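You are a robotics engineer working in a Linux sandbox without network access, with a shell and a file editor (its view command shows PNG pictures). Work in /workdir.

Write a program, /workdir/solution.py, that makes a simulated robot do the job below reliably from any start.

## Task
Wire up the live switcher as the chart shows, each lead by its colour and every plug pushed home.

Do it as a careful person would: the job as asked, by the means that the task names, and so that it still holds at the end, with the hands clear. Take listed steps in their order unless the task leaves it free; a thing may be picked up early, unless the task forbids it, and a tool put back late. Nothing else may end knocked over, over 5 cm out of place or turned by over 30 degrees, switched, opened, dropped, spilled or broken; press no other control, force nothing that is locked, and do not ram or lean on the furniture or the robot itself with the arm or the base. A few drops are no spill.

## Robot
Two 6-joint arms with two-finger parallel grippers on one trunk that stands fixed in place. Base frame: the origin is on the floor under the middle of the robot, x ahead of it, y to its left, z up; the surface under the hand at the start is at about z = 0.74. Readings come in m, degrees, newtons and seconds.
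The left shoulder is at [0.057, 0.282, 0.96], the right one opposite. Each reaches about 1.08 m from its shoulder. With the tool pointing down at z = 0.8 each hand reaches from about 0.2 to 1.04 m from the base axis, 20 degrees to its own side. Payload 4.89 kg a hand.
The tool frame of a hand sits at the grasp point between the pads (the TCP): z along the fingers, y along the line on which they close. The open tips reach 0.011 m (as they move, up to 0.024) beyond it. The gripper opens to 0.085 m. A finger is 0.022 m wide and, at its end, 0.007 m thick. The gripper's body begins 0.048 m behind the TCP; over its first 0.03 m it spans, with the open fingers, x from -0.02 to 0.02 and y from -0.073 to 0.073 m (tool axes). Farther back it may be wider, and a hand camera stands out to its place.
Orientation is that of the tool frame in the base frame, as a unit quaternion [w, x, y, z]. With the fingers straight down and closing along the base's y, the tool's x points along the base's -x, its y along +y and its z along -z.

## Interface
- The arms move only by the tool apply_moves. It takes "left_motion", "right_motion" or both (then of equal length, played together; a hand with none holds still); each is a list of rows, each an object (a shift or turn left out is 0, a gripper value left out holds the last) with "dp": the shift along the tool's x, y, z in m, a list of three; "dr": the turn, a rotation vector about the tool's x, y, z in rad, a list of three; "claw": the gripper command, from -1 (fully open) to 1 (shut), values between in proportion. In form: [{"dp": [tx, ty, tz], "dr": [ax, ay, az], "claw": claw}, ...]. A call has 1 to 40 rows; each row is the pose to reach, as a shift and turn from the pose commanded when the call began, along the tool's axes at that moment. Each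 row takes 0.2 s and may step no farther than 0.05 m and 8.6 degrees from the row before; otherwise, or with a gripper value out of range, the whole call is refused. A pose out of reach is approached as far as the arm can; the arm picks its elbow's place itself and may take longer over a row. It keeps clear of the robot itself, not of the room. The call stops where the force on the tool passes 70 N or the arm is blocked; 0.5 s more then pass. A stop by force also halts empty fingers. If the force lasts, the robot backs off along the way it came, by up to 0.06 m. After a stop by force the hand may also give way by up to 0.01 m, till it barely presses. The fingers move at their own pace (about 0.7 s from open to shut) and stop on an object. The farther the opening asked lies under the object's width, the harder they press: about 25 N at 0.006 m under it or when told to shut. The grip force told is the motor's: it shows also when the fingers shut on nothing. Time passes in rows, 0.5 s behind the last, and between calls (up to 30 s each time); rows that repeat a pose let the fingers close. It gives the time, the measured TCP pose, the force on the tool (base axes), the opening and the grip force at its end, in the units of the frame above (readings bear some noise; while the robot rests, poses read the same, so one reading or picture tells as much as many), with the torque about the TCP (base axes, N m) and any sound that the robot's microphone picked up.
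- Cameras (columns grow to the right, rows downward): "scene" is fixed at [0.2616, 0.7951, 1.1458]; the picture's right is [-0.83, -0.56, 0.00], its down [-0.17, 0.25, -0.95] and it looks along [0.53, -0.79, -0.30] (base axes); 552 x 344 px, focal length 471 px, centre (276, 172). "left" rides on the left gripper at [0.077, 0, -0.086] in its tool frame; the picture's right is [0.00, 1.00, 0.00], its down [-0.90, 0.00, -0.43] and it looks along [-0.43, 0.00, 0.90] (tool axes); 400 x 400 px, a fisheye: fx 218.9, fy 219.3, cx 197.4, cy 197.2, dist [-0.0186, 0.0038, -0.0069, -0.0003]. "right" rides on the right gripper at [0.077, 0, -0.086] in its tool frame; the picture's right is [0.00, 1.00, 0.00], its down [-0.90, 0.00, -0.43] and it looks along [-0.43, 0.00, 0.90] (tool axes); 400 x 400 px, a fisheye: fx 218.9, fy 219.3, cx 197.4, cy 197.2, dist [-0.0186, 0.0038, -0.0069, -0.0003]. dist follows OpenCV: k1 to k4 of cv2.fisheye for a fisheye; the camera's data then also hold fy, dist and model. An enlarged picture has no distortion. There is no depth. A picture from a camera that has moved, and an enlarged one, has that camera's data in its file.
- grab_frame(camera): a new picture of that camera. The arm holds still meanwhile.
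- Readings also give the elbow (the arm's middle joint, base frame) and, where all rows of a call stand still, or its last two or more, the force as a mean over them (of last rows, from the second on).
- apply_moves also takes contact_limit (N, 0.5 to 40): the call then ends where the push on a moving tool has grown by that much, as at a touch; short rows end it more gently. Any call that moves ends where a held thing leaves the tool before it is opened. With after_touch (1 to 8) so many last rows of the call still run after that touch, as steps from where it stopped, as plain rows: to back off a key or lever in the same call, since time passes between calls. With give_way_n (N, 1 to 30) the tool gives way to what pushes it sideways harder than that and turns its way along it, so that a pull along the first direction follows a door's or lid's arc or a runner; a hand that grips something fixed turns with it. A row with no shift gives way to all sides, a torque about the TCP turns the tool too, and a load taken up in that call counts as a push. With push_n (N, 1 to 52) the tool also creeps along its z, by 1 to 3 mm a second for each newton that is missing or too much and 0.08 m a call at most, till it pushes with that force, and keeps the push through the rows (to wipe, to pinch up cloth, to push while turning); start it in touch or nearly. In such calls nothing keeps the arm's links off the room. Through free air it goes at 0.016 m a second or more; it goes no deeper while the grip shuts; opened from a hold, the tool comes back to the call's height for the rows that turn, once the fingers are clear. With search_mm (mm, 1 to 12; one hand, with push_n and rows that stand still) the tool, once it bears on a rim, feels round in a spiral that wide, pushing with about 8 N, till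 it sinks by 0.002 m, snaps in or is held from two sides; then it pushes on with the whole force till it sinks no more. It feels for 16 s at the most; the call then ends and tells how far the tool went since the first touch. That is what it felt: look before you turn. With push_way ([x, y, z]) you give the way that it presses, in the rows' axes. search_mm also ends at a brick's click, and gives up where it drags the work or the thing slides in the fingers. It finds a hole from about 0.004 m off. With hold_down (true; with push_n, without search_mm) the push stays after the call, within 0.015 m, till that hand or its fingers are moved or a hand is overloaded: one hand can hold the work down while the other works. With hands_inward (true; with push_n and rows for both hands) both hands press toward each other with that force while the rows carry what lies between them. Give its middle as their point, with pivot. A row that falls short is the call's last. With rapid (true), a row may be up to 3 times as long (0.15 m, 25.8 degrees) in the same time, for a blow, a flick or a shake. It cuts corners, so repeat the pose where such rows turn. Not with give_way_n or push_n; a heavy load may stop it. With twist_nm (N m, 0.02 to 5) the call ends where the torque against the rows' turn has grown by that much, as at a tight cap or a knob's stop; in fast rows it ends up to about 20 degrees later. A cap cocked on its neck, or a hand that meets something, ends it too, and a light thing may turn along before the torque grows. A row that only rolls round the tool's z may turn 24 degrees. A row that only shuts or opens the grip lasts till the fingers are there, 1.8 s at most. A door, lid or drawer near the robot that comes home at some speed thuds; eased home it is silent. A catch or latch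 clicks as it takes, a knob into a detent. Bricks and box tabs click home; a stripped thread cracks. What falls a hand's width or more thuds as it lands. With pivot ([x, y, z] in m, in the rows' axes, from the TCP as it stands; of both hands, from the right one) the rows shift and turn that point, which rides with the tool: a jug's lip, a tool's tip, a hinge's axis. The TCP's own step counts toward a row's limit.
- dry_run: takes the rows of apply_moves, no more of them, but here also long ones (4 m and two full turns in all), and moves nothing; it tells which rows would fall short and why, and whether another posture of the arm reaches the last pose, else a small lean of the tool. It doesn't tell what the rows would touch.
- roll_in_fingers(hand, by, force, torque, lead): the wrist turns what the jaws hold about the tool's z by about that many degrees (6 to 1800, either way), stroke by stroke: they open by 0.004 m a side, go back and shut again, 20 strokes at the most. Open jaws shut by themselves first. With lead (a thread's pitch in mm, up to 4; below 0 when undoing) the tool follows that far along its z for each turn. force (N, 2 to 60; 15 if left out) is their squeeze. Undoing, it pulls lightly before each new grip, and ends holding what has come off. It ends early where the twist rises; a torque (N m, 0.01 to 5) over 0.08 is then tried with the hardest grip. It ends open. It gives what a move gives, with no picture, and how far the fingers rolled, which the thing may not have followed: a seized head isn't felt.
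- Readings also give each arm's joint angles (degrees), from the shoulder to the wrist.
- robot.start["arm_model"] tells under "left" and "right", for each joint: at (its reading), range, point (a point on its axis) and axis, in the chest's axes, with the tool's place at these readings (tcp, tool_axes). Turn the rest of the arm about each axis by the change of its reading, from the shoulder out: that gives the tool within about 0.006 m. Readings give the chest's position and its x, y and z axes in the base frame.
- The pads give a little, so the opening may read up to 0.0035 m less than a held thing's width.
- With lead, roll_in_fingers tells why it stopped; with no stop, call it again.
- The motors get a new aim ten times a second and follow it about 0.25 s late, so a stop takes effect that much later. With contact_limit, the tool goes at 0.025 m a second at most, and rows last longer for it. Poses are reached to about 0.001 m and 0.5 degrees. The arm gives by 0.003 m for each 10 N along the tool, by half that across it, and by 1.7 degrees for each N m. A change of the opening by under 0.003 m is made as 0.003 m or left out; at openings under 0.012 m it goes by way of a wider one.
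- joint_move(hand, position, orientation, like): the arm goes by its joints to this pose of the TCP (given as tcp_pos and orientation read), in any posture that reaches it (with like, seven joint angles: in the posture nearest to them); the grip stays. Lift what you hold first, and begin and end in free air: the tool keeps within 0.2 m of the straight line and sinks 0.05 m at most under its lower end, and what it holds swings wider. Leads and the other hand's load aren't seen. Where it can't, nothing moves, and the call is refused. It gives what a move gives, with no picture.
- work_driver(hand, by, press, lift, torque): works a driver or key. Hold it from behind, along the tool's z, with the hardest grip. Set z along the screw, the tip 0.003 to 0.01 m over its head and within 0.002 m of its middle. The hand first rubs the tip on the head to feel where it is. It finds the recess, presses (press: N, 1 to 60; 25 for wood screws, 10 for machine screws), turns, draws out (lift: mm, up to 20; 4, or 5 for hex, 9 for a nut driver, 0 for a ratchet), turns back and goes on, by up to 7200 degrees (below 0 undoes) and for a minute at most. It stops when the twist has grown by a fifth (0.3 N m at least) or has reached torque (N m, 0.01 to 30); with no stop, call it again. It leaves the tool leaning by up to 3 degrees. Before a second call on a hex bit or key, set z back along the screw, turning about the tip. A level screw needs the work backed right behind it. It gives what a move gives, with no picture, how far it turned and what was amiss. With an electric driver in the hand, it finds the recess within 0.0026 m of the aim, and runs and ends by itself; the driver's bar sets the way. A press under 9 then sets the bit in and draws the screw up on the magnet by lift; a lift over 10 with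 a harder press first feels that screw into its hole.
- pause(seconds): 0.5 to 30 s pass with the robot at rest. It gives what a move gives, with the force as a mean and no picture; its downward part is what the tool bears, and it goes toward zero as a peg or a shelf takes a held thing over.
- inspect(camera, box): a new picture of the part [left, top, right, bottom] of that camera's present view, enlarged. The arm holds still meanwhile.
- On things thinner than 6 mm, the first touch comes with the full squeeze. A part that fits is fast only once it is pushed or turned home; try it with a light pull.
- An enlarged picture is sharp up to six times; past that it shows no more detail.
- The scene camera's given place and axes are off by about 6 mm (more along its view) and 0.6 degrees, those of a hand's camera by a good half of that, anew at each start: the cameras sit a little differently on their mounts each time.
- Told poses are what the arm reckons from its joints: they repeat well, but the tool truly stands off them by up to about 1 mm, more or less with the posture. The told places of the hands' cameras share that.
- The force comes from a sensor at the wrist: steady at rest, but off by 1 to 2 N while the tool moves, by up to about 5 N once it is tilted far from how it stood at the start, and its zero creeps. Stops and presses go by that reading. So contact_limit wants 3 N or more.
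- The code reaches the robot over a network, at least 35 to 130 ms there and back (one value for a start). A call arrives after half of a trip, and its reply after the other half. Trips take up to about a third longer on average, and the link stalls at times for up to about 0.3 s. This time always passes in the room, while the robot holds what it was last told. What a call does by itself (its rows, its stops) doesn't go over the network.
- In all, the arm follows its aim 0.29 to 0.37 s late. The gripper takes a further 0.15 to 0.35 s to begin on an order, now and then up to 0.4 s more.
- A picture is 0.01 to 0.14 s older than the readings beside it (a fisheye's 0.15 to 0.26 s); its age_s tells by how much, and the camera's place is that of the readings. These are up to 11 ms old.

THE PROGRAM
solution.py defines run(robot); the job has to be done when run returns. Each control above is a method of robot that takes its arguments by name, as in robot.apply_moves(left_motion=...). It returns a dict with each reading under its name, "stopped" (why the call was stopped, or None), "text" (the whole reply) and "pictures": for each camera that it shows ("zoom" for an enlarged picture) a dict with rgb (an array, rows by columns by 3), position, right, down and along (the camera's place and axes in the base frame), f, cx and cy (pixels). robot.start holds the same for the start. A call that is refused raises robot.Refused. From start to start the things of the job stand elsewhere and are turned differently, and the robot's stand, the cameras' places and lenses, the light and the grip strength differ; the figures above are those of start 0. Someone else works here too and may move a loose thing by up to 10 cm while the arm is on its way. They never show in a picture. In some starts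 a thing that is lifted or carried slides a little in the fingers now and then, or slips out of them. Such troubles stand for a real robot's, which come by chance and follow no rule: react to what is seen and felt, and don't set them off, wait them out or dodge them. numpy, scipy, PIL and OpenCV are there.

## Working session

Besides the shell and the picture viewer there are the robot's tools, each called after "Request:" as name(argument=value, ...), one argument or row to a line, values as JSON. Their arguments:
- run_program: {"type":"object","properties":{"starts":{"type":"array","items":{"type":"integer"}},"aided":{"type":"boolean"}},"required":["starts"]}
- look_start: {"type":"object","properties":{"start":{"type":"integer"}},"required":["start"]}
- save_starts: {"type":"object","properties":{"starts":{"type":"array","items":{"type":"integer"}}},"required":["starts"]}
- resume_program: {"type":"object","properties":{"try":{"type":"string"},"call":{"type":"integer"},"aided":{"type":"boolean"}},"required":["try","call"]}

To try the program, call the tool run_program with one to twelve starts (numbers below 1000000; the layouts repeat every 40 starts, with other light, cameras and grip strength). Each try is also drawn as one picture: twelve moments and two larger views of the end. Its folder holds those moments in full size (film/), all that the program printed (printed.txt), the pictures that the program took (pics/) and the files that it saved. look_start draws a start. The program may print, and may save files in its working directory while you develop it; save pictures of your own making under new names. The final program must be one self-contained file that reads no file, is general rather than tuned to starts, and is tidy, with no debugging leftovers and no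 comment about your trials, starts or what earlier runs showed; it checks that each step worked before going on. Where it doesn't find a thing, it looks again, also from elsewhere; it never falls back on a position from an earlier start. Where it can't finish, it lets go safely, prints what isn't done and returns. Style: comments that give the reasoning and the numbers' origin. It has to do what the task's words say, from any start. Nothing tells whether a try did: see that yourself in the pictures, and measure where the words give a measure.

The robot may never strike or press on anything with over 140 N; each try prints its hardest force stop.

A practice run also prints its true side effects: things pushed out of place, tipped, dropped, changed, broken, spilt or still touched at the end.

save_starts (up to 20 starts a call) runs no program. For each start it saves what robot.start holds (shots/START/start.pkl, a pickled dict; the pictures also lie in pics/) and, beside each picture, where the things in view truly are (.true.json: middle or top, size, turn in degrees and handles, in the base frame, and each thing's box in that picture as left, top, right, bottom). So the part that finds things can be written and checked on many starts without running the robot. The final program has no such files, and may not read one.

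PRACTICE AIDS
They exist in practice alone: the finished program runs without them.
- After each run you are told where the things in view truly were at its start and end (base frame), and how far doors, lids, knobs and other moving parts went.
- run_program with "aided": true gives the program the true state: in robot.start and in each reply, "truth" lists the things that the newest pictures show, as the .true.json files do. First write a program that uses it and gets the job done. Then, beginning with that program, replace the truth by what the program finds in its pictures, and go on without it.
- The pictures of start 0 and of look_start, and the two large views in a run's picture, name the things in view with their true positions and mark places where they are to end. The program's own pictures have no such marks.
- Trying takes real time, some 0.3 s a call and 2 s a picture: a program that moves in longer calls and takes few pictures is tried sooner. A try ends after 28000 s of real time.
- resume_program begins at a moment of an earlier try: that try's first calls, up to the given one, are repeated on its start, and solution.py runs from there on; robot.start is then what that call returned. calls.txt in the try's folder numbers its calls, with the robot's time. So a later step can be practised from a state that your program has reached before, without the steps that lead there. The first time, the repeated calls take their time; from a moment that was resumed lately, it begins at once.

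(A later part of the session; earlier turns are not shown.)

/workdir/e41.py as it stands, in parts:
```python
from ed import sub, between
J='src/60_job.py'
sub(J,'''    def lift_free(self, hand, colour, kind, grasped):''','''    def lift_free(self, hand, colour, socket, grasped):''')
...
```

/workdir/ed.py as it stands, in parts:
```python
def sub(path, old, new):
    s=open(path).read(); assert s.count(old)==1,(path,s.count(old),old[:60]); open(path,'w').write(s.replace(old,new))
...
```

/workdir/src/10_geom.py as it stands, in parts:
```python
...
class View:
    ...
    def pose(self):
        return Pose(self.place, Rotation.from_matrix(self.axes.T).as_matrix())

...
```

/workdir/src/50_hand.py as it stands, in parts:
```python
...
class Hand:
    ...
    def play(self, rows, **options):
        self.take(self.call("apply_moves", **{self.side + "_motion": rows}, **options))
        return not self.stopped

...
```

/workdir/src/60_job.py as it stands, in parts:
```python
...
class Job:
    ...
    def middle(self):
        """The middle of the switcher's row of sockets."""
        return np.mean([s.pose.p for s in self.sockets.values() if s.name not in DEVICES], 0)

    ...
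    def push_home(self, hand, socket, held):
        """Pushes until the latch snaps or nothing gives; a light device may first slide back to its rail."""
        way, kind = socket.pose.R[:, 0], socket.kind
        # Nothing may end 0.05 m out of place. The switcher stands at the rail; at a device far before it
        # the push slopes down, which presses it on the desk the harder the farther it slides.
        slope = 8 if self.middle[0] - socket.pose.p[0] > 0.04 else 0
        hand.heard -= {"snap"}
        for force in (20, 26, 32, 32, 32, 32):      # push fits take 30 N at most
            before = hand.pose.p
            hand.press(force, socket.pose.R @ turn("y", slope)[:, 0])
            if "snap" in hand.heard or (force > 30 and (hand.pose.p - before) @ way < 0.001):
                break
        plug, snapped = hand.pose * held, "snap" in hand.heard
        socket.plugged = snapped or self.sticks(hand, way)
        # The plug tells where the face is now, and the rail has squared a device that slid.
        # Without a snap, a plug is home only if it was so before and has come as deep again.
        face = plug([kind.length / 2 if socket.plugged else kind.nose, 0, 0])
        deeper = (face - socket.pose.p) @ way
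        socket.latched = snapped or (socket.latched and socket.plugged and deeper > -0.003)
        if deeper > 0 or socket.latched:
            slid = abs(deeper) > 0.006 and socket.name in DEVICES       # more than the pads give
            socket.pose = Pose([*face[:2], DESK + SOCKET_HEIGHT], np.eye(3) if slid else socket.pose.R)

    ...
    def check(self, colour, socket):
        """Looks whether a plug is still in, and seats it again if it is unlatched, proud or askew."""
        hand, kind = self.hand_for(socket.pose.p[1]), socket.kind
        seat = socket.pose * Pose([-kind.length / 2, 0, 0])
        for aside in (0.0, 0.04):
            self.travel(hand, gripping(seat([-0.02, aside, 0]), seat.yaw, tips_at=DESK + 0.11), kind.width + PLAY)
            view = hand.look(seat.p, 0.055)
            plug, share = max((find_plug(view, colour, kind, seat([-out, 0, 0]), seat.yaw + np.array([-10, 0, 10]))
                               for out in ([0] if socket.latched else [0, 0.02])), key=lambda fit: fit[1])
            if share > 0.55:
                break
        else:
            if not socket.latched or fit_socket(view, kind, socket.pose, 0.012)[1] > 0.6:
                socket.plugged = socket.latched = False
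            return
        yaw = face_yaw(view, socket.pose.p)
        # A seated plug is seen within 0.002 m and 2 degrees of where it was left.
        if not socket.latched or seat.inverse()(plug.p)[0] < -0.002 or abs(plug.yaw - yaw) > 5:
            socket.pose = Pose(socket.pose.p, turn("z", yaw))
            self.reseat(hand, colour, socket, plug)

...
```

Request:
run_program(
  starts=[39,79,119,359,399,439,479,519,559,20039,14,94],
  aided=true,
)

```text
start 39: the program ran to its end; ended at 596 s after 325 calls; force stops 0; side effects: none; picture: runs/054_start39/film.png
truly, at the start (base frame, m): yellow lead middle [0.671, 0.304, 0.743]; yellow plug middle [0.737, 0.506, 0.746], turned -85.0 degrees; yellow plug middle [0.792, 0.124, 0.746], turned -80.0 degrees; green lead middle [0.658, 0.299, 0.747]; green plug middle [0.748, 0.384, 0.747], turned -104.0 degrees; green plug middle [0.725, 0.2, 0.747], turned -87.0 degrees; blue lead middle [0.601, -0.118, 0.742]; blue plug middle [0.737, 0.052, 0.746], turned -102.0 degrees; blue plug middle [0.656, -0.33, 0.746], turned -102.0 degrees; orange lead middle [0.68, -0.182, 0.743]; orange plug middle [0.733, -0.07, 0.745], turned -83.0 degrees; orange plug middle [0.758, -0.279, 0.745], turned -83.0 degrees; recorder middle [0.867, -0.119, 0.775], turned -92.0 degrees; monitor middle [0.919, -0.27, 0.842], turned -90.0 degrees; desk microphone middle [0.906, 0.279, 0.872], turned -84.0 degrees; remote camera middle [0.92, 0.415, 0.817], turned -90.0 degrees
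truly, at the end (base frame, m): yellow lead middle [0.724, 0.237, 0.757]; yellow plug middle [0.835, 0.415, 0.78], turned -90.0 degrees; yellow plug middle [0.834, 0.058, 0.78], turned -90.0 degrees; green lead middle [0.746, 0.221, 0.769]; green plug middle [0.842, 0.272, 0.78], turned -84.0 degrees; green plug middle [0.845, 0.184, 0.78], turned -90.0 degrees; blue lead middle [0.707, -0.125, 0.758]; blue plug middle [0.834, 0.016, 0.78], turned -90.0 degrees; blue plug middle [0.834, -0.27, 0.78], turned -90.0 degrees; orange lead middle [0.726, -0.053, 0.77]; orange plug middle [0.834, -0.025, 0.78], turned -91.0 degrees; orange plug middle [0.784, -0.115, 0.78], turned -92.0 degrees; recorder middle [0.87, -0.119, 0.775], turned -92.0 degrees; desk microphone middle [0.917, 0.28, 0.872], turned -84.0 degrees; remote camera middle [0.921, 0.415, 0.817], turned -90.0 degrees; monitor middle [0.92, -0.27, 0.842], turned -90.0 degrees
done: every plug is home

start 79: the program ran to its end; ended at 619 s after 351 calls; force stops 0; side effects: none; picture: runs/054_start79/film.png
truly, at the start (base frame, m): yellow lead middle [0.671, 0.304, 0.743]; yellow plug middle [0.737, 0.506, 0.746], turned -85.0 degrees; yellow plug middle [0.792, 0.124, 0.746], turned -80.0 degrees; green lead middle [0.658, 0.299, 0.747]; green plug middle [0.748, 0.384, 0.747], turned -104.0 degrees; green plug middle [0.725, 0.2, 0.747], turned -87.0 degrees; blue lead middle [0.601, -0.118, 0.742]; blue plug middle [0.737, 0.052, 0.746], turned -102.0 degrees; blue plug middle [0.656, -0.33, 0.746], turned -102.0 degrees; orange lead middle [0.68, -0.182, 0.743]; orange plug middle [0.733, -0.07, 0.745], turned -83.0 degrees; orange plug middle [0.758, -0.279, 0.745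], turned -83.0 degrees; recorder middle [0.867, -0.119, 0.775], turned -92.0 degrees; monitor middle [0.919, -0.27, 0.842], turned -90.0 degrees; switcher middle [0.92, 0.08, 0.78], turned -90.0 degrees
truly, at the end (base frame, m): yellow lead middle [0.724, 0.237, 0.758]; yellow plug middle [0.835, 0.414, 0.78], turned -90.0 degrees; yellow plug middle [0.834, 0.058, 0.78], turned -90.0 degrees; green lead middle [0.746, 0.223, 0.767]; green plug middle [0.842, 0.273, 0.78], turned -86.0 degrees; green plug middle [0.845, 0.185, 0.78], turned -90.0 degrees; blue lead middle [0.707, -0.125, 0.758]; blue plug middle [0.834, 0.017, 0.78], turned -90.0 degrees; blue plug middle [0.834, -0.271, 0.78], turned -90.0 degrees; orange lead middle [0.726, -0.054, 0.768]; orange plug middle [0.834, -0.025, 0.78], turned -91.0 degrees; orange plug middle [0.784, -0.116, 0.78], turned -92.0 degrees; recorder middle [0.87, -0.119, 0.775], turned -92.0 degrees; desk microphone middle [0.917, 0.279, 0.872], turned -85.0 degrees; remote camera middle [0.921, 0.415, 0.817], turned -90.0 degrees; monitor middle [0.92, -0.27, 0.842], turned -90.0 degrees
done: every plug is home

start 119: the program ran to its end; ended at 671 s after 348 calls; force stops 0; side effects: none; picture: runs/054_start119/film.png
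truly, at the start (base frame, m): yellow lead middle [0.671, 0.304, 0.743]; yellow plug middle [0.737, 0.506, 0.746], turned -85.0 degrees; yellow plug middle [0.792, 0.124, 0.746], turned -80.0 degrees; green lead middle [0.658, 0.299, 0.747]; green plug middle [0.748, 0.384, 0.747], turned -104.0 degrees; green plug middle [0.725, 0.2, 0.747], turned -87.0 degrees; blue lead middle [0.601, -0.118, 0.742]; blue plug middle [0.737, 0.052, 0.746], turned -102.0 degrees; blue plug middle [0.656, -0.33, 0.746], turned -102.0 degrees; orange lead middle [0.68, -0.182, 0.743]; orange plug middle [0.733, -0.07, 0.745], turned -83.0 degrees; orange plug middle [0.758, -0.279, 0.745], turned -83.0 degrees; desk microphone middle [0.906, 0.279, 0.872], turned -84.0 degrees; remote camera middle [0.92, 0.415, 0.817], turned -90.0 degrees; recorder middle [0.867, -0.119, 0.775], turned -92.0 degrees; switcher middle [0.92, 0.08, 0.78], turned -90.0 degrees
truly, at the end (base frame, m): yellow lead middle [0.723, 0.236, 0.757]; yellow plug middle [0.834, 0.414, 0.78], turned -90.0 degrees; yellow plug middle [0.834, 0.058, 0.78], turned -90.0 degrees; green lead middle [0.745, 0.224, 0.77]; green plug middle [0.842, 0.274, 0.78], turned -86.0 degrees; green plug middle [0.844, 0.184, 0.78], turned -90.0 degrees; blue lead middle [0.707, -0.125, 0.758]; blue plug middle [0.834, 0.016, 0.78], turned -90.0 degrees; blue plug middle [0.834, -0.27, 0.78], turned -90.0 degrees; orange lead middle [0.726, -0.053, 0.766]; orange plug middle [0.834, -0.025, 0.78], turned -91.0 degrees; orange plug middle [0.784, -0.115, 0.78], turned -92.0 degrees; recorder middle [0.87, -0.119, 0.775], turned -92.0 degrees; desk microphone middle [0.917, 0.28, 0.872], turned -85.0 degrees; remote camera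 middle [0.92, 0.415, 0.817], turned -90.0 degrees; monitor middle [0.92, -0.27, 0.842], turned -90.0 degrees
done: every plug is home

start 359: the program ran to its end; ended at 627 s after 343 calls; force stops 0; side effects: none; picture: runs/054_start359/film.png
truly, at the start (base frame, m): yellow lead middle [0.671, 0.304, 0.743]; yellow plug middle [0.737, 0.506, 0.746], turned -85.0 degrees; yellow plug middle [0.792, 0.124, 0.746], turned -80.0 degrees; green lead middle [0.658, 0.299, 0.747]; green plug middle [0.748, 0.384, 0.747], turned -104.0 degrees; green plug middle [0.725, 0.2, 0.747], turned -87.0 degrees; blue lead middle [0.601, -0.118, 0.742]; blue plug middle [0.737, 0.052, 0.746], turned -102.0 degrees; blue plug middle [0.656, -0.33, 0.746], turned -102.0 degrees; orange lead middle [0.68, -0.182, 0.743]; orange plug middle [0.733, -0.07, 0.745], turned -83.0 degrees; orange plug middle [0.758, -0.279, 0.745], turned -83.0 degrees; remote camera middle [0.92, 0.415, 0.817], turned -90.0 degrees; desk microphone middle [0.906, 0.279, 0.872], turned -84.0 degrees; recorder middle [0.867, -0.119, 0.775], turned -92.0 degrees
truly, at the end (base frame, m): yellow lead middle [0.723, 0.236, 0.757]; yellow plug middle [0.834, 0.415, 0.78], turned -90.0 degrees; yellow plug middle [0.834, 0.058, 0.78], turned -90.0 degrees; green lead middle [0.744, 0.221, 0.769]; green plug middle [0.84, 0.272, 0.78], turned -84.0 degrees; green plug middle [0.845, 0.184, 0.78], turned -89.0 degrees; blue lead middle [0.707, -0.125, 0.758]; blue plug middle [0.834, 0.016, 0.78], turned -90.0 degrees; blue plug middle [0.834, -0.27, 0.78], turned -90.0 degrees; orange lead middle [0.726, -0.054, 0.768]; orange plug middle [0.834, -0.025, 0.78], turned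 -91.0 degrees; orange plug middle [0.782, -0.116, 0.78], turned -91.0 degrees; recorder middle [0.868, -0.119, 0.775], turned -92.0 degrees; desk microphone middle [0.915, 0.28, 0.872], turned -84.0 degrees; remote camera middle [0.92, 0.415, 0.817], turned -90.0 degrees; monitor middle [0.92, -0.27, 0.842], turned -90.0 degrees
done: every plug is home

start 399: the program ran to its end; ended at 597 s after 335 calls; force stops 0; side effects: none; picture: runs/054_start399/film.png
truly, at the start (base frame, m): yellow lead middle [0.671, 0.304, 0.743]; yellow plug middle [0.737, 0.506, 0.746], turned -85.0 degrees; yellow plug middle [0.792, 0.124, 0.746], turned -80.0 degrees; green lead middle [0.658, 0.299, 0.747]; green plug middle [0.748, 0.384, 0.747], turned -104.0 degrees; green plug middle [0.725, 0.2, 0.747], turned -87.0 degrees; blue lead middle [0.601, -0.118, 0.742]; blue plug middle [0.737, 0.052, 0.746], turned -102.0 degrees; blue plug middle [0.656, -0.33, 0.746], turned -102.0 degrees; orange lead middle [0.68, -0.182, 0.743]; orange plug middle [0.733, -0.07, 0.745], turned -83.0 degrees; orange plug middle [0.758, -0.279, 0.745], turned -83.0 degrees
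truly, at the end (base frame, m): yellow lead middle [0.724, 0.236, 0.757]; yellow plug middle [0.835, 0.414, 0.78], turned -90.0 degrees; yellow plug middle [0.834, 0.058, 0.78], turned -90.0 degrees; green lead middle [0.746, 0.222, 0.768]; green plug middle [0.842, 0.272, 0.78], turned -85.0 degrees; green plug middle [0.845, 0.184, 0.78], turned -90.0 degrees; blue lead middle [0.707, -0.124, 0.758]; blue plug middle [0.834, 0.016, 0.78], turned -90.0 degrees; blue plug middle [0.834, -0.27, 0.78], turned -90.0 degrees; orange lead middle [0.726, -0.053, 0.77]; orange plug middle [0.834, -0.025, 0.78], turned -91.0 degrees; orange plug middle [0.784, -0.115, 0.78], turned -92.0 degrees; recorder middle [0.869, -0.119, 0.775], turned -92.0 degrees; desk microphone middle [0.917, 0.279, 0.872], turned -84.0 degrees; remote camera middle [0.921, 0.415, 0.817], turned -90.0 degrees; monitor middle [0.92, -0.27, 0.842], turned -90.0 degrees
done: every plug is home

start 439: the program ran to its end; ended at 627 s after 327 calls; force stops 0; side effects: none; picture: runs/054_start439/film.png
truly, at the start (base frame, m): yellow lead middle [0.671, 0.304, 0.743]; yellow plug middle [0.737, 0.506, 0.746], turned -85.0 degrees; yellow plug middle [0.792, 0.124, 0.746], turned -80.0 degrees; green lead middle [0.658, 0.299, 0.747]; green plug middle [0.748, 0.384, 0.747], turned -104.0 degrees; green plug middle [0.725, 0.2, 0.747], turned -87.0 degrees; blue lead middle [0.601, -0.118, 0.742]; blue plug middle [0.737, 0.052, 0.746], turned -102.0 degrees; blue plug middle [0.656, -0.33, 0.746], turned -102.0 degrees; orange lead middle [0.68, -0.182, 0.743]; orange plug middle [0.733, -0.07, 0.745], turned -83.0 degrees; orange plug middle [0.758, -0.279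, 0.745], turned -83.0 degrees; recorder middle [0.867, -0.119, 0.775], turned -92.0 degrees
truly, at the end (base frame, m): yellow lead middle [0.723, 0.236, 0.758]; yellow plug middle [0.835, 0.414, 0.78], turned -90.0 degrees; yellow plug middle [0.834, 0.058, 0.78], turned -90.0 degrees; green lead middle [0.746, 0.222, 0.769]; green plug middle [0.842, 0.273, 0.78], turned -85.0 degrees; green plug middle [0.845, 0.184, 0.78], turned -90.0 degrees; blue lead middle [0.707, -0.125, 0.758]; blue plug middle [0.834, 0.017, 0.78], turned -90.0 degrees; blue plug middle [0.834, -0.27, 0.78], turned -90.0 degrees; orange lead middle [0.725, -0.053, 0.77]; orange plug middle [0.834, -0.025, 0.78], turned -91.0 degrees; orange plug middle [0.783, -0.116, 0.78], turned -92.0 degrees; recorder middle [0.869, -0.119, 0.775], turned -92.0 degrees; desk microphone middle [0.917, 0.28, 0.872], turned -85.0 degrees; remote camera middle [0.921, 0.415, 0.817], turned -90.0 degrees; monitor middle [0.92, -0.27, 0.842], turned -90.0 degrees
done: every plug is home

start 479: the program ran to its end; ended at 605 s after 355 calls; force stops 0; side effects: none; picture: runs/054_start479/film.png
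truly, at the start (base frame, m): yellow lead middle [0.671, 0.304, 0.743]; yellow plug middle [0.737, 0.507, 0.746], turned -85.0 degrees; yellow plug middle [0.792, 0.124, 0.746], turned -80.0 degrees; green lead middle [0.658, 0.3, 0.747]; green plug middle [0.748, 0.384, 0.747], turned -104.0 degrees; green plug middle [0.725, 0.2, 0.747], turned -87.0 degrees; blue lead middle [0.601, -0.118, 0.742]; blue plug middle [0.737, 0.052, 0.746], turned -102.0 degrees; blue plug middle [0.656, -0.329, 0.746], turned -102.0 degrees; orange lead middle [0.68, -0.182, 0.743]; orange plug middle [0.733, -0.07, 0.745], turned -83.0 degrees; orange plug middle [0.758, -0.278, 0.745], turned -83.0 degrees; desk microphone middle [0.906, 0.279, 0.872], turned -84.0 degrees; remote camera middle [0.92, 0.415, 0.817], turned -90.0 degrees
truly, at the end (base frame, m): yellow lead middle [0.723, 0.237, 0.757]; yellow plug middle [0.834, 0.415, 0.78], turned -90.0 degrees; yellow plug middle [0.834, 0.059, 0.78], turned -90.0 degrees; green lead middle [0.745, 0.221, 0.769]; green plug middle [0.841, 0.272, 0.78], turned -84.0 degrees; green plug middle [0.845, 0.185, 0.78], turned -89.0 degrees; blue lead middle [0.707, -0.124, 0.758]; blue plug middle [0.834, 0.017, 0.78], turned -90.0 degrees; blue plug middle [0.834, -0.27, 0.78], turned -90.0 degrees; orange lead middle [0.726, -0.053, 0.768]; orange plug middle [0.834, -0.025, 0.78], turned -91.0 degrees; orange plug middle [0.784, -0.115, 0.78], turned -92.0 degrees; recorder middle [0.87, -0.119, 0.775], turned -92.0 degrees; desk microphone middle [0.916, 0.28, 0.872], turned -84.0 degrees; remote camera middle [0.92, 0.415, 0.817], turned -90.0 degrees; monitor middle [0.92, -0.27, 0.842], turned -90.0 degrees
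done: every plug is home

start 519: the program ran to its end; ended at 605 s after 343 calls; force stops 0; side effects: none; picture: runs/054_start519/film.png
truly, at the start (base frame, m): yellow lead middle [0.671, 0.304, 0.743]; yellow plug middle [0.737, 0.506, 0.746], turned -85.0 degrees; yellow plug middle [0.792, 0.124, 0.746], turned -80.0 degrees; green lead middle [0.658, 0.299, 0.747]; green plug middle [0.748, 0.384, 0.747], turned -104.0 degrees; green plug middle [0.725, 0.2, 0.747], turned -87.0 degrees; blue lead middle [0.601, -0.118, 0.742]; blue plug middle [0.737, 0.052, 0.746], turned -102.0 degrees; blue plug middle [0.656, -0.33, 0.746], turned -102.0 degrees; orange lead middle [0.68, -0.182, 0.743]; orange plug middle [0.733, -0.07, 0.745], turned -83.0 degrees; orange plug middle [0.758, -0.279, 0.745], turned -83.0 degrees; remote camera middle [0.92, 0.415, 0.817], turned -90.0 degrees; desk microphone middle [0.906, 0.279, 0.872], turned -84.0 degrees
truly, at the end (base frame, m): yellow lead middle [0.723, 0.237, 0.757]; yellow plug middle [0.835, 0.414, 0.78], turned -90.0 degrees; yellow plug middle [0.834, 0.059, 0.78], turned -90.0 degrees; green lead middle [0.745, 0.221, 0.769]; green plug middle [0.841, 0.272, 0.78], turned -85.0 degrees; green plug middle [0.845, 0.185, 0.78], turned -90.0 degrees; blue lead middle [0.707, -0.125, 0.758]; blue plug middle [0.834, 0.017, 0.78], turned -90.0 degrees; blue plug middle [0.834, -0.27, 0.78], turned -90.0 degrees; orange lead middle [0.725, -0.054, 0.77]; orange plug middle [0.834, -0.025, 0.78], turned -91.0 degrees; orange plug middle [0.782, -0.116, 0.78], turned -92.0 degrees; recorder middle [0.868, -0.119, 0.775], turned -92.0 degrees; desk microphone middle [0.917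, 0.279, 0.872], turned -84.0 degrees; remote camera middle [0.921, 0.415, 0.817], turned -90.0 degrees; monitor middle [0.92, -0.27, 0.842], turned -90.0 degrees
done: every plug is home

start 559: the program ran to its end; ended at 613 s after 319 calls; force stops 0; side effects: none; picture: runs/054_start559/film.png
truly, at the start (base frame, m): yellow lead middle [0.671, 0.304, 0.743]; yellow plug middle [0.737, 0.506, 0.746], turned -85.0 degrees; yellow plug middle [0.792, 0.124, 0.746], turned -80.0 degrees; green lead middle [0.658, 0.299, 0.747]; green plug middle [0.748, 0.384, 0.747], turned -104.0 degrees; green plug middle [0.725, 0.2, 0.747], turned -87.0 degrees; blue lead middle [0.601, -0.118, 0.742]; blue plug middle [0.737, 0.052, 0.746], turned -102.0 degrees; blue plug middle [0.656, -0.33, 0.746], turned -102.0 degrees; orange lead middle [0.68, -0.182, 0.743]; orange plug middle [0.733, -0.07, 0.745], turned -83.0 degrees; orange plug middle [0.758, -0.279, 0.745], turned -83.0 degrees; recorder middle [0.867, -0.119, 0.775], turned -92.0 degrees
truly, at the end (base frame, m): yellow lead middle [0.724, 0.237, 0.757]; yellow plug middle [0.835, 0.415, 0.78], turned -90.0 degrees; yellow plug middle [0.834, 0.058, 0.78], turned -90.0 degrees; green lead middle [0.743, 0.219, 0.768]; green plug middle [0.835, 0.272, 0.78], turned -85.0 degrees; green plug middle [0.845, 0.184, 0.78], turned -90.0 degrees; blue lead middle [0.707, -0.125, 0.758]; blue plug middle [0.834, 0.016, 0.78], turned -90.0 degrees; blue plug middle [0.834, -0.27, 0.78], turned -90.0 degrees; orange lead middle [0.726, -0.058, 0.769]; orange plug middle [0.834, -0.025, 0.78], turned -91.0 degrees; orange plug middle [0.783, -0.117, 0.78], turned -88.0 degrees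; recorder middle [0.87, -0.119, 0.775], turned -92.0 degrees; desk microphone middle [0.91, 0.279, 0.872], turned -84.0 degrees; remote camera middle [0.921, 0.415, 0.817], turned -90.0 degrees; monitor middle [0.92, -0.27, 0.842], turned -90.0 degrees
done: every plug is home

start 20039: the program ran to its end; ended at 633 s after 339 calls; force stops 0; side effects: none; picture: runs/054_start20039/film.png
truly, at the start (base frame, m): yellow lead middle [0.671, 0.304, 0.743]; yellow plug middle [0.737, 0.506, 0.746], turned -85.0 degrees; yellow plug middle [0.792, 0.124, 0.746], turned -80.0 degrees; green lead middle [0.658, 0.299, 0.747]; green plug middle [0.748, 0.384, 0.747], turned -104.0 degrees; green plug middle [0.725, 0.2, 0.747], turned -87.0 degrees; blue lead middle [0.601, -0.118, 0.742]; blue plug middle [0.737, 0.052, 0.746], turned -102.0 degrees; blue plug middle [0.656, -0.33, 0.746], turned -102.0 degrees; orange lead middle [0.68, -0.182, 0.743]; orange plug middle [0.733, -0.07, 0.745], turned -83.0 degrees; orange plug middle [0.758, -0.279, 0.745], turned -83.0 degrees; desk microphone middle [0.906, 0.279, 0.872], turned -84.0 degrees; remote camera middle [0.92, 0.415, 0.817], turned -90.0 degrees
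truly, at the end (base frame, m): yellow lead middle [0.724, 0.237, 0.758]; yellow plug middle [0.835, 0.415, 0.78], turned -90.0 degrees; yellow plug middle [0.834, 0.059, 0.78], turned -90.0 degrees; green lead middle [0.745, 0.222, 0.769]; green plug middle [0.842, 0.272, 0.78], turned -85.0 degrees; green plug middle [0.845, 0.185, 0.78], turned -90.0 degrees; blue lead middle [0.708, -0.125, 0.758]; blue plug middle [0.834, 0.017, 0.78], turned -90.0 degrees; blue plug middle [0.834, -0.271, 0.78], turned -90.0 degrees; orange lead middle [0.726, -0.054, 0.768]; orange plug middle [0.834, -0.025, 0.78], turned -91.0 degrees; orange plug middle [0.783, -0.116, 0.78], turned -91.0 degrees; recorder middle [0.869, -0.119, 0.775], turned -92.0 degrees; desk microphone middle [0.917, 0.279, 0.872], turned -85.0 degrees; remote camera middle [0.921, 0.415, 0.817], turned -90.0 degrees; monitor middle [0.92, -0.271, 0.842], turned -90.0 degrees
done: every plug is home

start 14: the program ran to its end; ended at 607 s after 337 calls; force stops 0; side effects: none; picture: runs/054_start14/film.png
truly, at the start (base frame, m): yellow lead middle [0.718, 0.156, 0.743]; yellow plug middle [0.849, 0.33, 0.746], turned -100.0 degrees; yellow plug middle [0.78, -0.054, 0.746], turned -100.0 degrees; green lead middle [0.743, 0.099, 0.743]; green plug middle [0.798, 0.217, 0.747], turned -79.0 degrees; green plug middle [0.837, 0.01, 0.747], turned -79.0 degrees; blue lead middle [0.696, -0.308, 0.743]; blue plug middle [0.779, -0.106, 0.746], turned -86.0 degrees; blue plug middle [0.808, -0.495, 0.746], turned -86.0 degrees; orange lead middle [0.75, -0.287, 0.743]; orange plug middle [0.808, -0.178, 0.745], turned -86.0 degrees; orange plug middle [0.823, -0.388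, 0.745], turned -86.0 degrees; monitor middle [0.956, -0.431, 0.842], turned -91.0 degrees; recorder middle [0.967, -0.273, 0.775], turned -89.0 degrees
truly, at the end (base frame, m): yellow lead middle [0.773, 0.087, 0.757]; yellow plug middle [0.885, 0.264, 0.78], turned -90.0 degrees; yellow plug middle [0.884, -0.091, 0.78], turned -90.0 degrees; green lead middle [0.796, 0.073, 0.769]; green plug middle [0.893, 0.124, 0.78], turned -86.0 degrees; green plug middle [0.895, 0.035, 0.78], turned -90.0 degrees; blue lead middle [0.752, -0.276, 0.758]; blue plug middle [0.884, -0.133, 0.78], turned -90.0 degrees; blue plug middle [0.871, -0.428, 0.78], turned -91.0 degrees; orange lead middle [0.798, -0.222, 0.768]; orange plug middle [0.884, -0.175, 0.78], turned -91.0 degrees; orange plug middle [0.884, -0.274, 0.78], turned -89.0 degrees; desk microphone middle [0.968, 0.129, 0.872], turned -86.0 degrees; monitor middle [0.957, -0.431, 0.842], turned -91.0 degrees; remote camera middle [0.971, 0.264, 0.817], turned -90.0 degrees; recorder middle [0.97, -0.273, 0.775], turned -89.0 degrees
done: every plug is home

start 94: the program ran to its end; ended at 649 s after 353 calls; force stops 0; side effects: none; picture: runs/054_start94/film.png
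truly, at the start (base frame, m): yellow lead middle [0.718, 0.156, 0.743]; yellow plug middle [0.849, 0.33, 0.746], turned -100.0 degrees; yellow plug middle [0.78, -0.054, 0.746], turned -100.0 degrees; green lead middle [0.743, 0.099, 0.743]; green plug middle [0.798, 0.217, 0.747], turned -79.0 degrees; green plug middle [0.837, 0.01, 0.747], turned -79.0 degrees; blue lead middle [0.696, -0.308, 0.743]; blue plug middle [0.779, -0.106, 0.746], turned -86.0 degrees; blue plug middle [0.808, -0.495, 0.746], turned -86.0 degrees; orange lead middle [0.75, -0.287, 0.743]; orange plug middle [0.808, -0.178, 0.745], turned -86.0 degrees; orange plug middle [0.823, -0.388, 0.745], turned -86.0 degrees; desk microphone middle [0.926, 0.127, 0.872], turned -86.0 degrees; remote camera middle [0.97, 0.265, 0.817], turned -90.0 degrees
truly, at the end (base frame, m): yellow lead middle [0.773, 0.086, 0.758]; yellow plug middle [0.884, 0.264, 0.78], turned -90.0 degrees; yellow plug middle [0.884, -0.091, 0.78], turned -90.0 degrees; green lead middle [0.796, 0.072, 0.769]; green plug middle [0.892, 0.123, 0.78], turned -86.0 degrees; green plug middle [0.895, 0.034, 0.78], turned -90.0 degrees; blue lead middle [0.752, -0.276, 0.757]; blue plug middle [0.884, -0.133, 0.78], turned -90.0 degrees; blue plug middle [0.87, -0.429, 0.78], turned -91.0 degrees; orange lead middle [0.798, -0.222, 0.767]; orange plug middle [0.884, -0.175, 0.78], turned -91.0 degrees; orange plug middle [0.884, -0.274, 0.78], turned -89.0 degrees; desk microphone middle [0.967, 0.129, 0.872], turned -85.0 degrees; monitor middle [0.956, -0.431, 0.842], turned -91.0 degrees; remote camera middle [0.97, 0.264, 0.817], turned -90.0 degrees; recorder middle [0.97, -0.273, 0.775], turned -89.0 degrees
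done: every plug is home
```

```bash
cd /workdir; for r in runs/054_start{559,39,479}; do echo == $r; awk '/CHOOSE orange RECORDER/{f=1} f&&/held|touch|call|PLUGGED|STUCK|MISSED/{print} f&&/survey/{exit}' $r/log.txt | cut -c1-200; grep "check orange" $r/log.txt;  done; for r in runs/05[34]_start{14,54,94}; do [ -f $r/log.txt ] && { echo == $r; awk '/CHOOSE green MICRO/{f=1} f&&/touch|call|PLUGGED|STUCK|MISSED/{print} f&&/PLUGGED/{exit}' $r/log.txt | cut -c1-200; }; done
```

```text
== runs/054_start559
[194 t=341]   held 0.92 mid (0.7415 -0.1141 0.7798) y-1.8 p-0.6 r0.1 chg [-0.   0.1 -0. ] 1deg TRUE [0.741, -0.115, 0.779] y-2 tilt91
[196 t=342]   held 0.92 mid (0.7502 -0.1144 0.7795) y-2.2 p-0.5 r-0.1 chg [ 0.3  0.1 -0.3] 1deg TRUE [0.75, -0.115, 0.78] y-2 tilt91
[199 t=349]   touch [0.6 0.1 0.1]
[202 t=355]   touch [ 3.3  0.1 -0.7]
[203 t=358]   call {'push_n': 20} [0.7761, -0.1148, 0.8016] [-10.2, 0.0, 2.9] None ['heard: snap']
[203 t=358]   PLUGGED RECORDER USB (0.7999 -0.1155 0.7800) [12.6  0.6 -0.5] 0.3deg
[303 t=569]   check orange 0.95 [ 0.2 -1.9 -0.3] plug 2.4 face -2.0
[305 t=573]   check orange 0.98 [-0.3  0.7  0.2] plug -0.6 face 0.0
== runs/054_start39
[200 t=333]   held 0.92 mid (0.7420 -0.1148 0.7790) y-1.6 p-0.3 r-0.0 chg [-0.2  0.1 -1. ] 0deg TRUE [0.74, -0.115, 0.78] y-2 tilt90
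[202 t=335]   held 0.91 mid (0.7506 -0.1146 0.7805) y-2.2 p-0.3 r-0.0 chg [-0.1  0.1 -1.1] 0deg TRUE [0.749, -0.115, 0.781] y-2 tilt90
[205 t=341]   touch [ 1.7  0.3 -0.4]
[208 t=347]   touch [ 2.6  0.5 -0.6]
[209 t=350]   call {'push_n': 20} [0.779, -0.1153, 0.8034] [-12.9, 0.3, 3.9] None ['heard: snap']
[209 t=350]   PLUGGED RECORDER USB (0.8017 -0.1162 0.7800) [13.1  0.5 -0.4] 0.5deg
[310 t=557]   check orange 0.95 [-0.4  0.2 -0.5] plug -2.2 face -2.5
[312 t=560]   check orange 0.94 [-1.   0.5  0.2] plug -1.0 face 0.0
== runs/054_start479
[207 t=320]   held 0.94 mid (0.7419 -0.1134 0.7811) y-2.5 p-1.4 r0.1 chg [-0.5  0.3  0.6] 1deg TRUE [0.741, -0.113, 0.781] y-2 tilt91
[210 t=322]   held 0.95 mid (0.7500 -0.1146 0.7802) y-2.4 p0.5 r-0.0 chg [-1.   0.2  0.9] 1deg TRUE [0.749, -0.114, 0.78] y-2 tilt90
[213 t=328]   touch [-0.  -0.2 -0. ]
[216 t=333]   touch [ 2.6 -0.2 -0.5]
[217 t=336]   call {'push_n': 20} [0.7787, -0.1153, 0.8016] [-14.4, 0.4, 4.2] None ['heard: snap']
[217 t=336]   PLUGGED RECORDER USB (0.8009 -0.1160 0.7800) [13.3  0.5 -0.6] 0.5deg
[327 t=538]   check orange 0.97 [ 0.7 -0.1 -0.7] plug -2.1 face -2.5
[329 t=541]   check orange 0.96 [-0.1  0.8  0.1] plug -0.7 face 0.0
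== runs/053_start14
[248 t=393]   touch [ 0.4 -0.5 -0.2]
[251 t=399]   touch [ 4.2 -0.1  0.5]
[252 t=402]   call {'push_n': 20} [0.8249, 0.1197, 0.7993] [-15.5, 1.8, 3.6] None []
[253 t=404]   call {'push_n': 26} [0.838, 0.12, 0.7983] [-13.3, -0.6, 3.6] None ['heard: snap']
[253 t=404]   PLUGGED MICROPHONE OUT (0.8602 0.1214 0.7800) [34.4 -1.1 -1.8] 0.7deg
== runs/054_start14
[202 t=332]   touch [ 0.9  0.5 -0. ]
[205 t=339]   touch [3.5 0.7 0.6]
[206 t=341]   call {'push_n': 20} [0.824, 0.1196, 0.7995] [-12.0, 1.2, 4.9] None []
[207 t=344]   call {'push_n': 26} [0.8331, 0.1196, 0.7981] [-5.4, -0.3, -3.6] None []
[208 t=347]   call {'push_n': 32} [0.855, 0.1211, 0.7967] [-13.6, 0.2, 7.1] None []
[209 t=350]   call {'push_n': 32} [0.8709, 0.122, 0.7951] [-25.1, -0.9, 10.9] None []
[210 t=352]   call {'push_n': 32} [0.8741, 0.1222, 0.7939] [-28.2, -0.4, 10.5] None []
[211 t=355]   call {'push_n': 32} [0.8767, 0.1223, 0.7932] [-28.5, -0.5, 9.5] None []
[212 t=358]   call {'push_n': 1} [0.8765, 0.1225, 0.7931] [-4.9, -1.4, 5.6] None []
[213 t=359]   call {'contact_limit': 5} [0.8765, 0.1225, 0.7932] [-0.4, -0.8, 0.8] stopped in row 4 (left hand): the force on the tool changed by as much as was asked; the commanded pose now li []
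[213 t=359]   STUCK MICROPHONE OUT (0.8989 0.1238 0.7800) [73.  -1.  -7.2] 0.5deg
[222 t=380]   call {'push_n': 20} [0.8702, 0.1221, 0.799] [-15.9, -0.5, 5.9] None []
[223 t=382]   call {'push_n': 26} [0.8747, 0.1224, 0.7991] [-25.0, 0.1, 4.1] None ['heard: snap']
[223 t=382]   PLUGGED MICROPHONE OUT (0.8997 0.1241 0.7800) [71.2 -1.  -1.3] 1.3deg
== runs/053_start54
[212 t=355]   touch [ 1.7  0.4 -0.2]
[215 t=361]   touch [3.7 0.  0.3]
[216 t=364]   call {'push_n': 20} [0.8251, 0.1202, 0.7998] [-14.3, 0.9, 4.6] None []
[217 t=367]   call {'push_n': 26} [0.8388, 0.1208, 0.799] [-12.3, 0.2, 4.4] None ['heard: snap']
[217 t=367]   PLUGGED MICROPHONE OUT (0.8610 0.1227 0.7800) [35.  -0.6 -1.2] 0.7deg
== runs/054_start94
[206 t=340]   touch [ 1.2 -0.   0.5]
[209 t=346]   touch [ 3.3 -0.2  0.3]
[210 t=349]   call {'push_n': 20} [0.8233, 0.1183, 0.7995] [-16.6, 4.2, 6.3] None []
[211 t=352]   call {'push_n': 26} [0.8335, 0.1182, 0.798] [-12.5, 0.0, 5.3] None []
[212 t=355]   call {'push_n': 32} [0.8543, 0.1194, 0.7968] [-13.7, -0.5, 7.2] None []
[213 t=357]   call {'push_n': 32} [0.8684, 0.1205, 0.7958] [-28.9, 0.2, 12.5] None []
[214 t=360]   call {'push_n': 32} [0.8695, 0.1207, 0.7954] [-28.2, -0.1, 13.0] None []
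[215 t=363]   call {'push_n': 32} [0.8702, 0.1208, 0.7949] [-27.7, -0.4, 11.1] None []
[216 t=366]   call {'push_n': 1} [0.87, 0.1209, 0.7946] [-2.0, -1.6, 6.7] None []
[217 t=367]   call {'contact_limit': 5} [0.87, 0.1209, 0.7948] [0.8, 0.2, 0.2] stopped in row 4 (left hand): the force on the tool changed by as much as was asked; the commanded pose now li []
[217 t=367]   STUCK MICROPHONE OUT (0.8921 0.1227 0.7800) [66.1 -2.  -5.5] 0.6deg
[226 t=387]   call {'push_n': 20} [0.8743, 0.1212, 0.7984] [-19.8, 1.7, 2.3] None ['heard: snap']
[226 t=387]   PLUGGED MICROPHONE OUT (0.8988 0.1231 0.7800) [70.4 -2.1 -1.9] 1.1deg
```

```bash
cd /workdir; python3 - <<'E'
from ed import sub
sub('src/60_job.py', """        # Nothing may end 0.05 m out of place. The switcher stands at the rail; at a device far before it
        # the push slopes down, which presses it on the desk the harder the farther it slides.
        slope = 8 if self.middle[0] - socket.pose.p[0] > 0.04 else 0
""", """        # Nothing may end 0.05 m out of place. The switcher stands at the rail; a device far before it is
        # held to the desk by a push that slopes down, by no more over the tip's length than the hole's play.
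        far = self.middle[0] - socket.pose.p[0] > 0.04
        slope = np.degrees(0.0013 / kind.tip) if far else 0
""")
import glob,re,numpy as np
rows=[]
for f in sorted(glob.glob('runs/0[3-5]*/log.txt')):
    if f[5:8] in ('044','046','047','039','045'): continue
    for l in open(f):
        m=re.search(r'check (\w+) ([\d.]+) \[\s*(\S+)\s+(\S+)\s+(\S+?)\s*\] plug (\S+) face (\S+)',l)
        if m and float(m[2])>.55: rows.append((f[5:-8],m[1],float(m[3]),float(m[6])-float(m[7])))
d=np.array([abs(r[3]) for r in rows]); print(len(d),np.histogram(d,[0,1,2,2.5,3,3.5,4,5,7,90])[0])
for r in rows:
    if abs(r[3])>2.5: print(r)
E
grep -n "def face_yaw" -A16 src/30_sockets.py
```

```text
602 [529  60   1   2   0   1   4   3   2]
('034_start36', 'yellow', -5.8, 18.5)
('034_start36', 'blue', 0.4, -4.0)
('034_start36', 'blue', 0.5, -4.6)
('034_start36', 'blue', 0.6, -4.7)
('034_start39', 'yellow', -8.2, -9.1)
('038_start39', 'orange', 0.7, 2.9)
('038_start79', 'orange', 0.3, 5.4)
('038_start8', 'orange', 1.1, 5.6)
('040_start72', 'orange', 1.1, 3.8)
('041_start2', 'orange', -1.6, 2.9)
('053_start54', 'orange', 0.7, 6.3)
('054_start559', 'orange', 0.2, 4.4)
44:def face_yaw(view, place):
45-    """The turn of a device's face: that at which its level edges line up best."""
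46-    light = np.log(blur(view.rgb.mean(2), 0.8) + 20)
47-    face = grid([0.0], np.arange(-0.034, 0.0341, 0.001), np.arange(-SOCKET_HEIGHT - 0.004, 0.034, 0.0004))
48-    yaws = np.arange(-30, 30.1, 0.5)
49-    sharpness = [np.sum(np.diff(view.look_up(light, Pose(place, turn("z", yaw))(face)).mean(0)) ** 2)
50-                 for yaw in yaws]
51-    return yaws[np.argmax(ndimage.gaussian_filter1d(sharpness, 1.5))]
52-
53-
54-def fit_socket(view, kind, guess, within):
55-    """The pose of the socket near a guess, and the share of its rim that is seen there."""
56-    steps = np.arange(-within, within + 1e-4, 0.0007)
57-    places = guess(grid(1.5 * steps, steps, [0.0]))
58-    halves = hole_contrast(view, kind, places, guess.yaw)
59-    contrast = 0.7 * halves.max(0) + 0.3 * halves.min(0)        # a finger may hide one side
60-    if contrast.max() < 0.1:
```

```bash
cd /workdir; python3 - <<'E'
from ed import sub
sub('src/60_job.py', "abs(plug.yaw - yaw) > 5:", "abs(plug.yaw - yaw) > 3:")
E
python3 build.py dev/log.py
```

```text
(no output)
```

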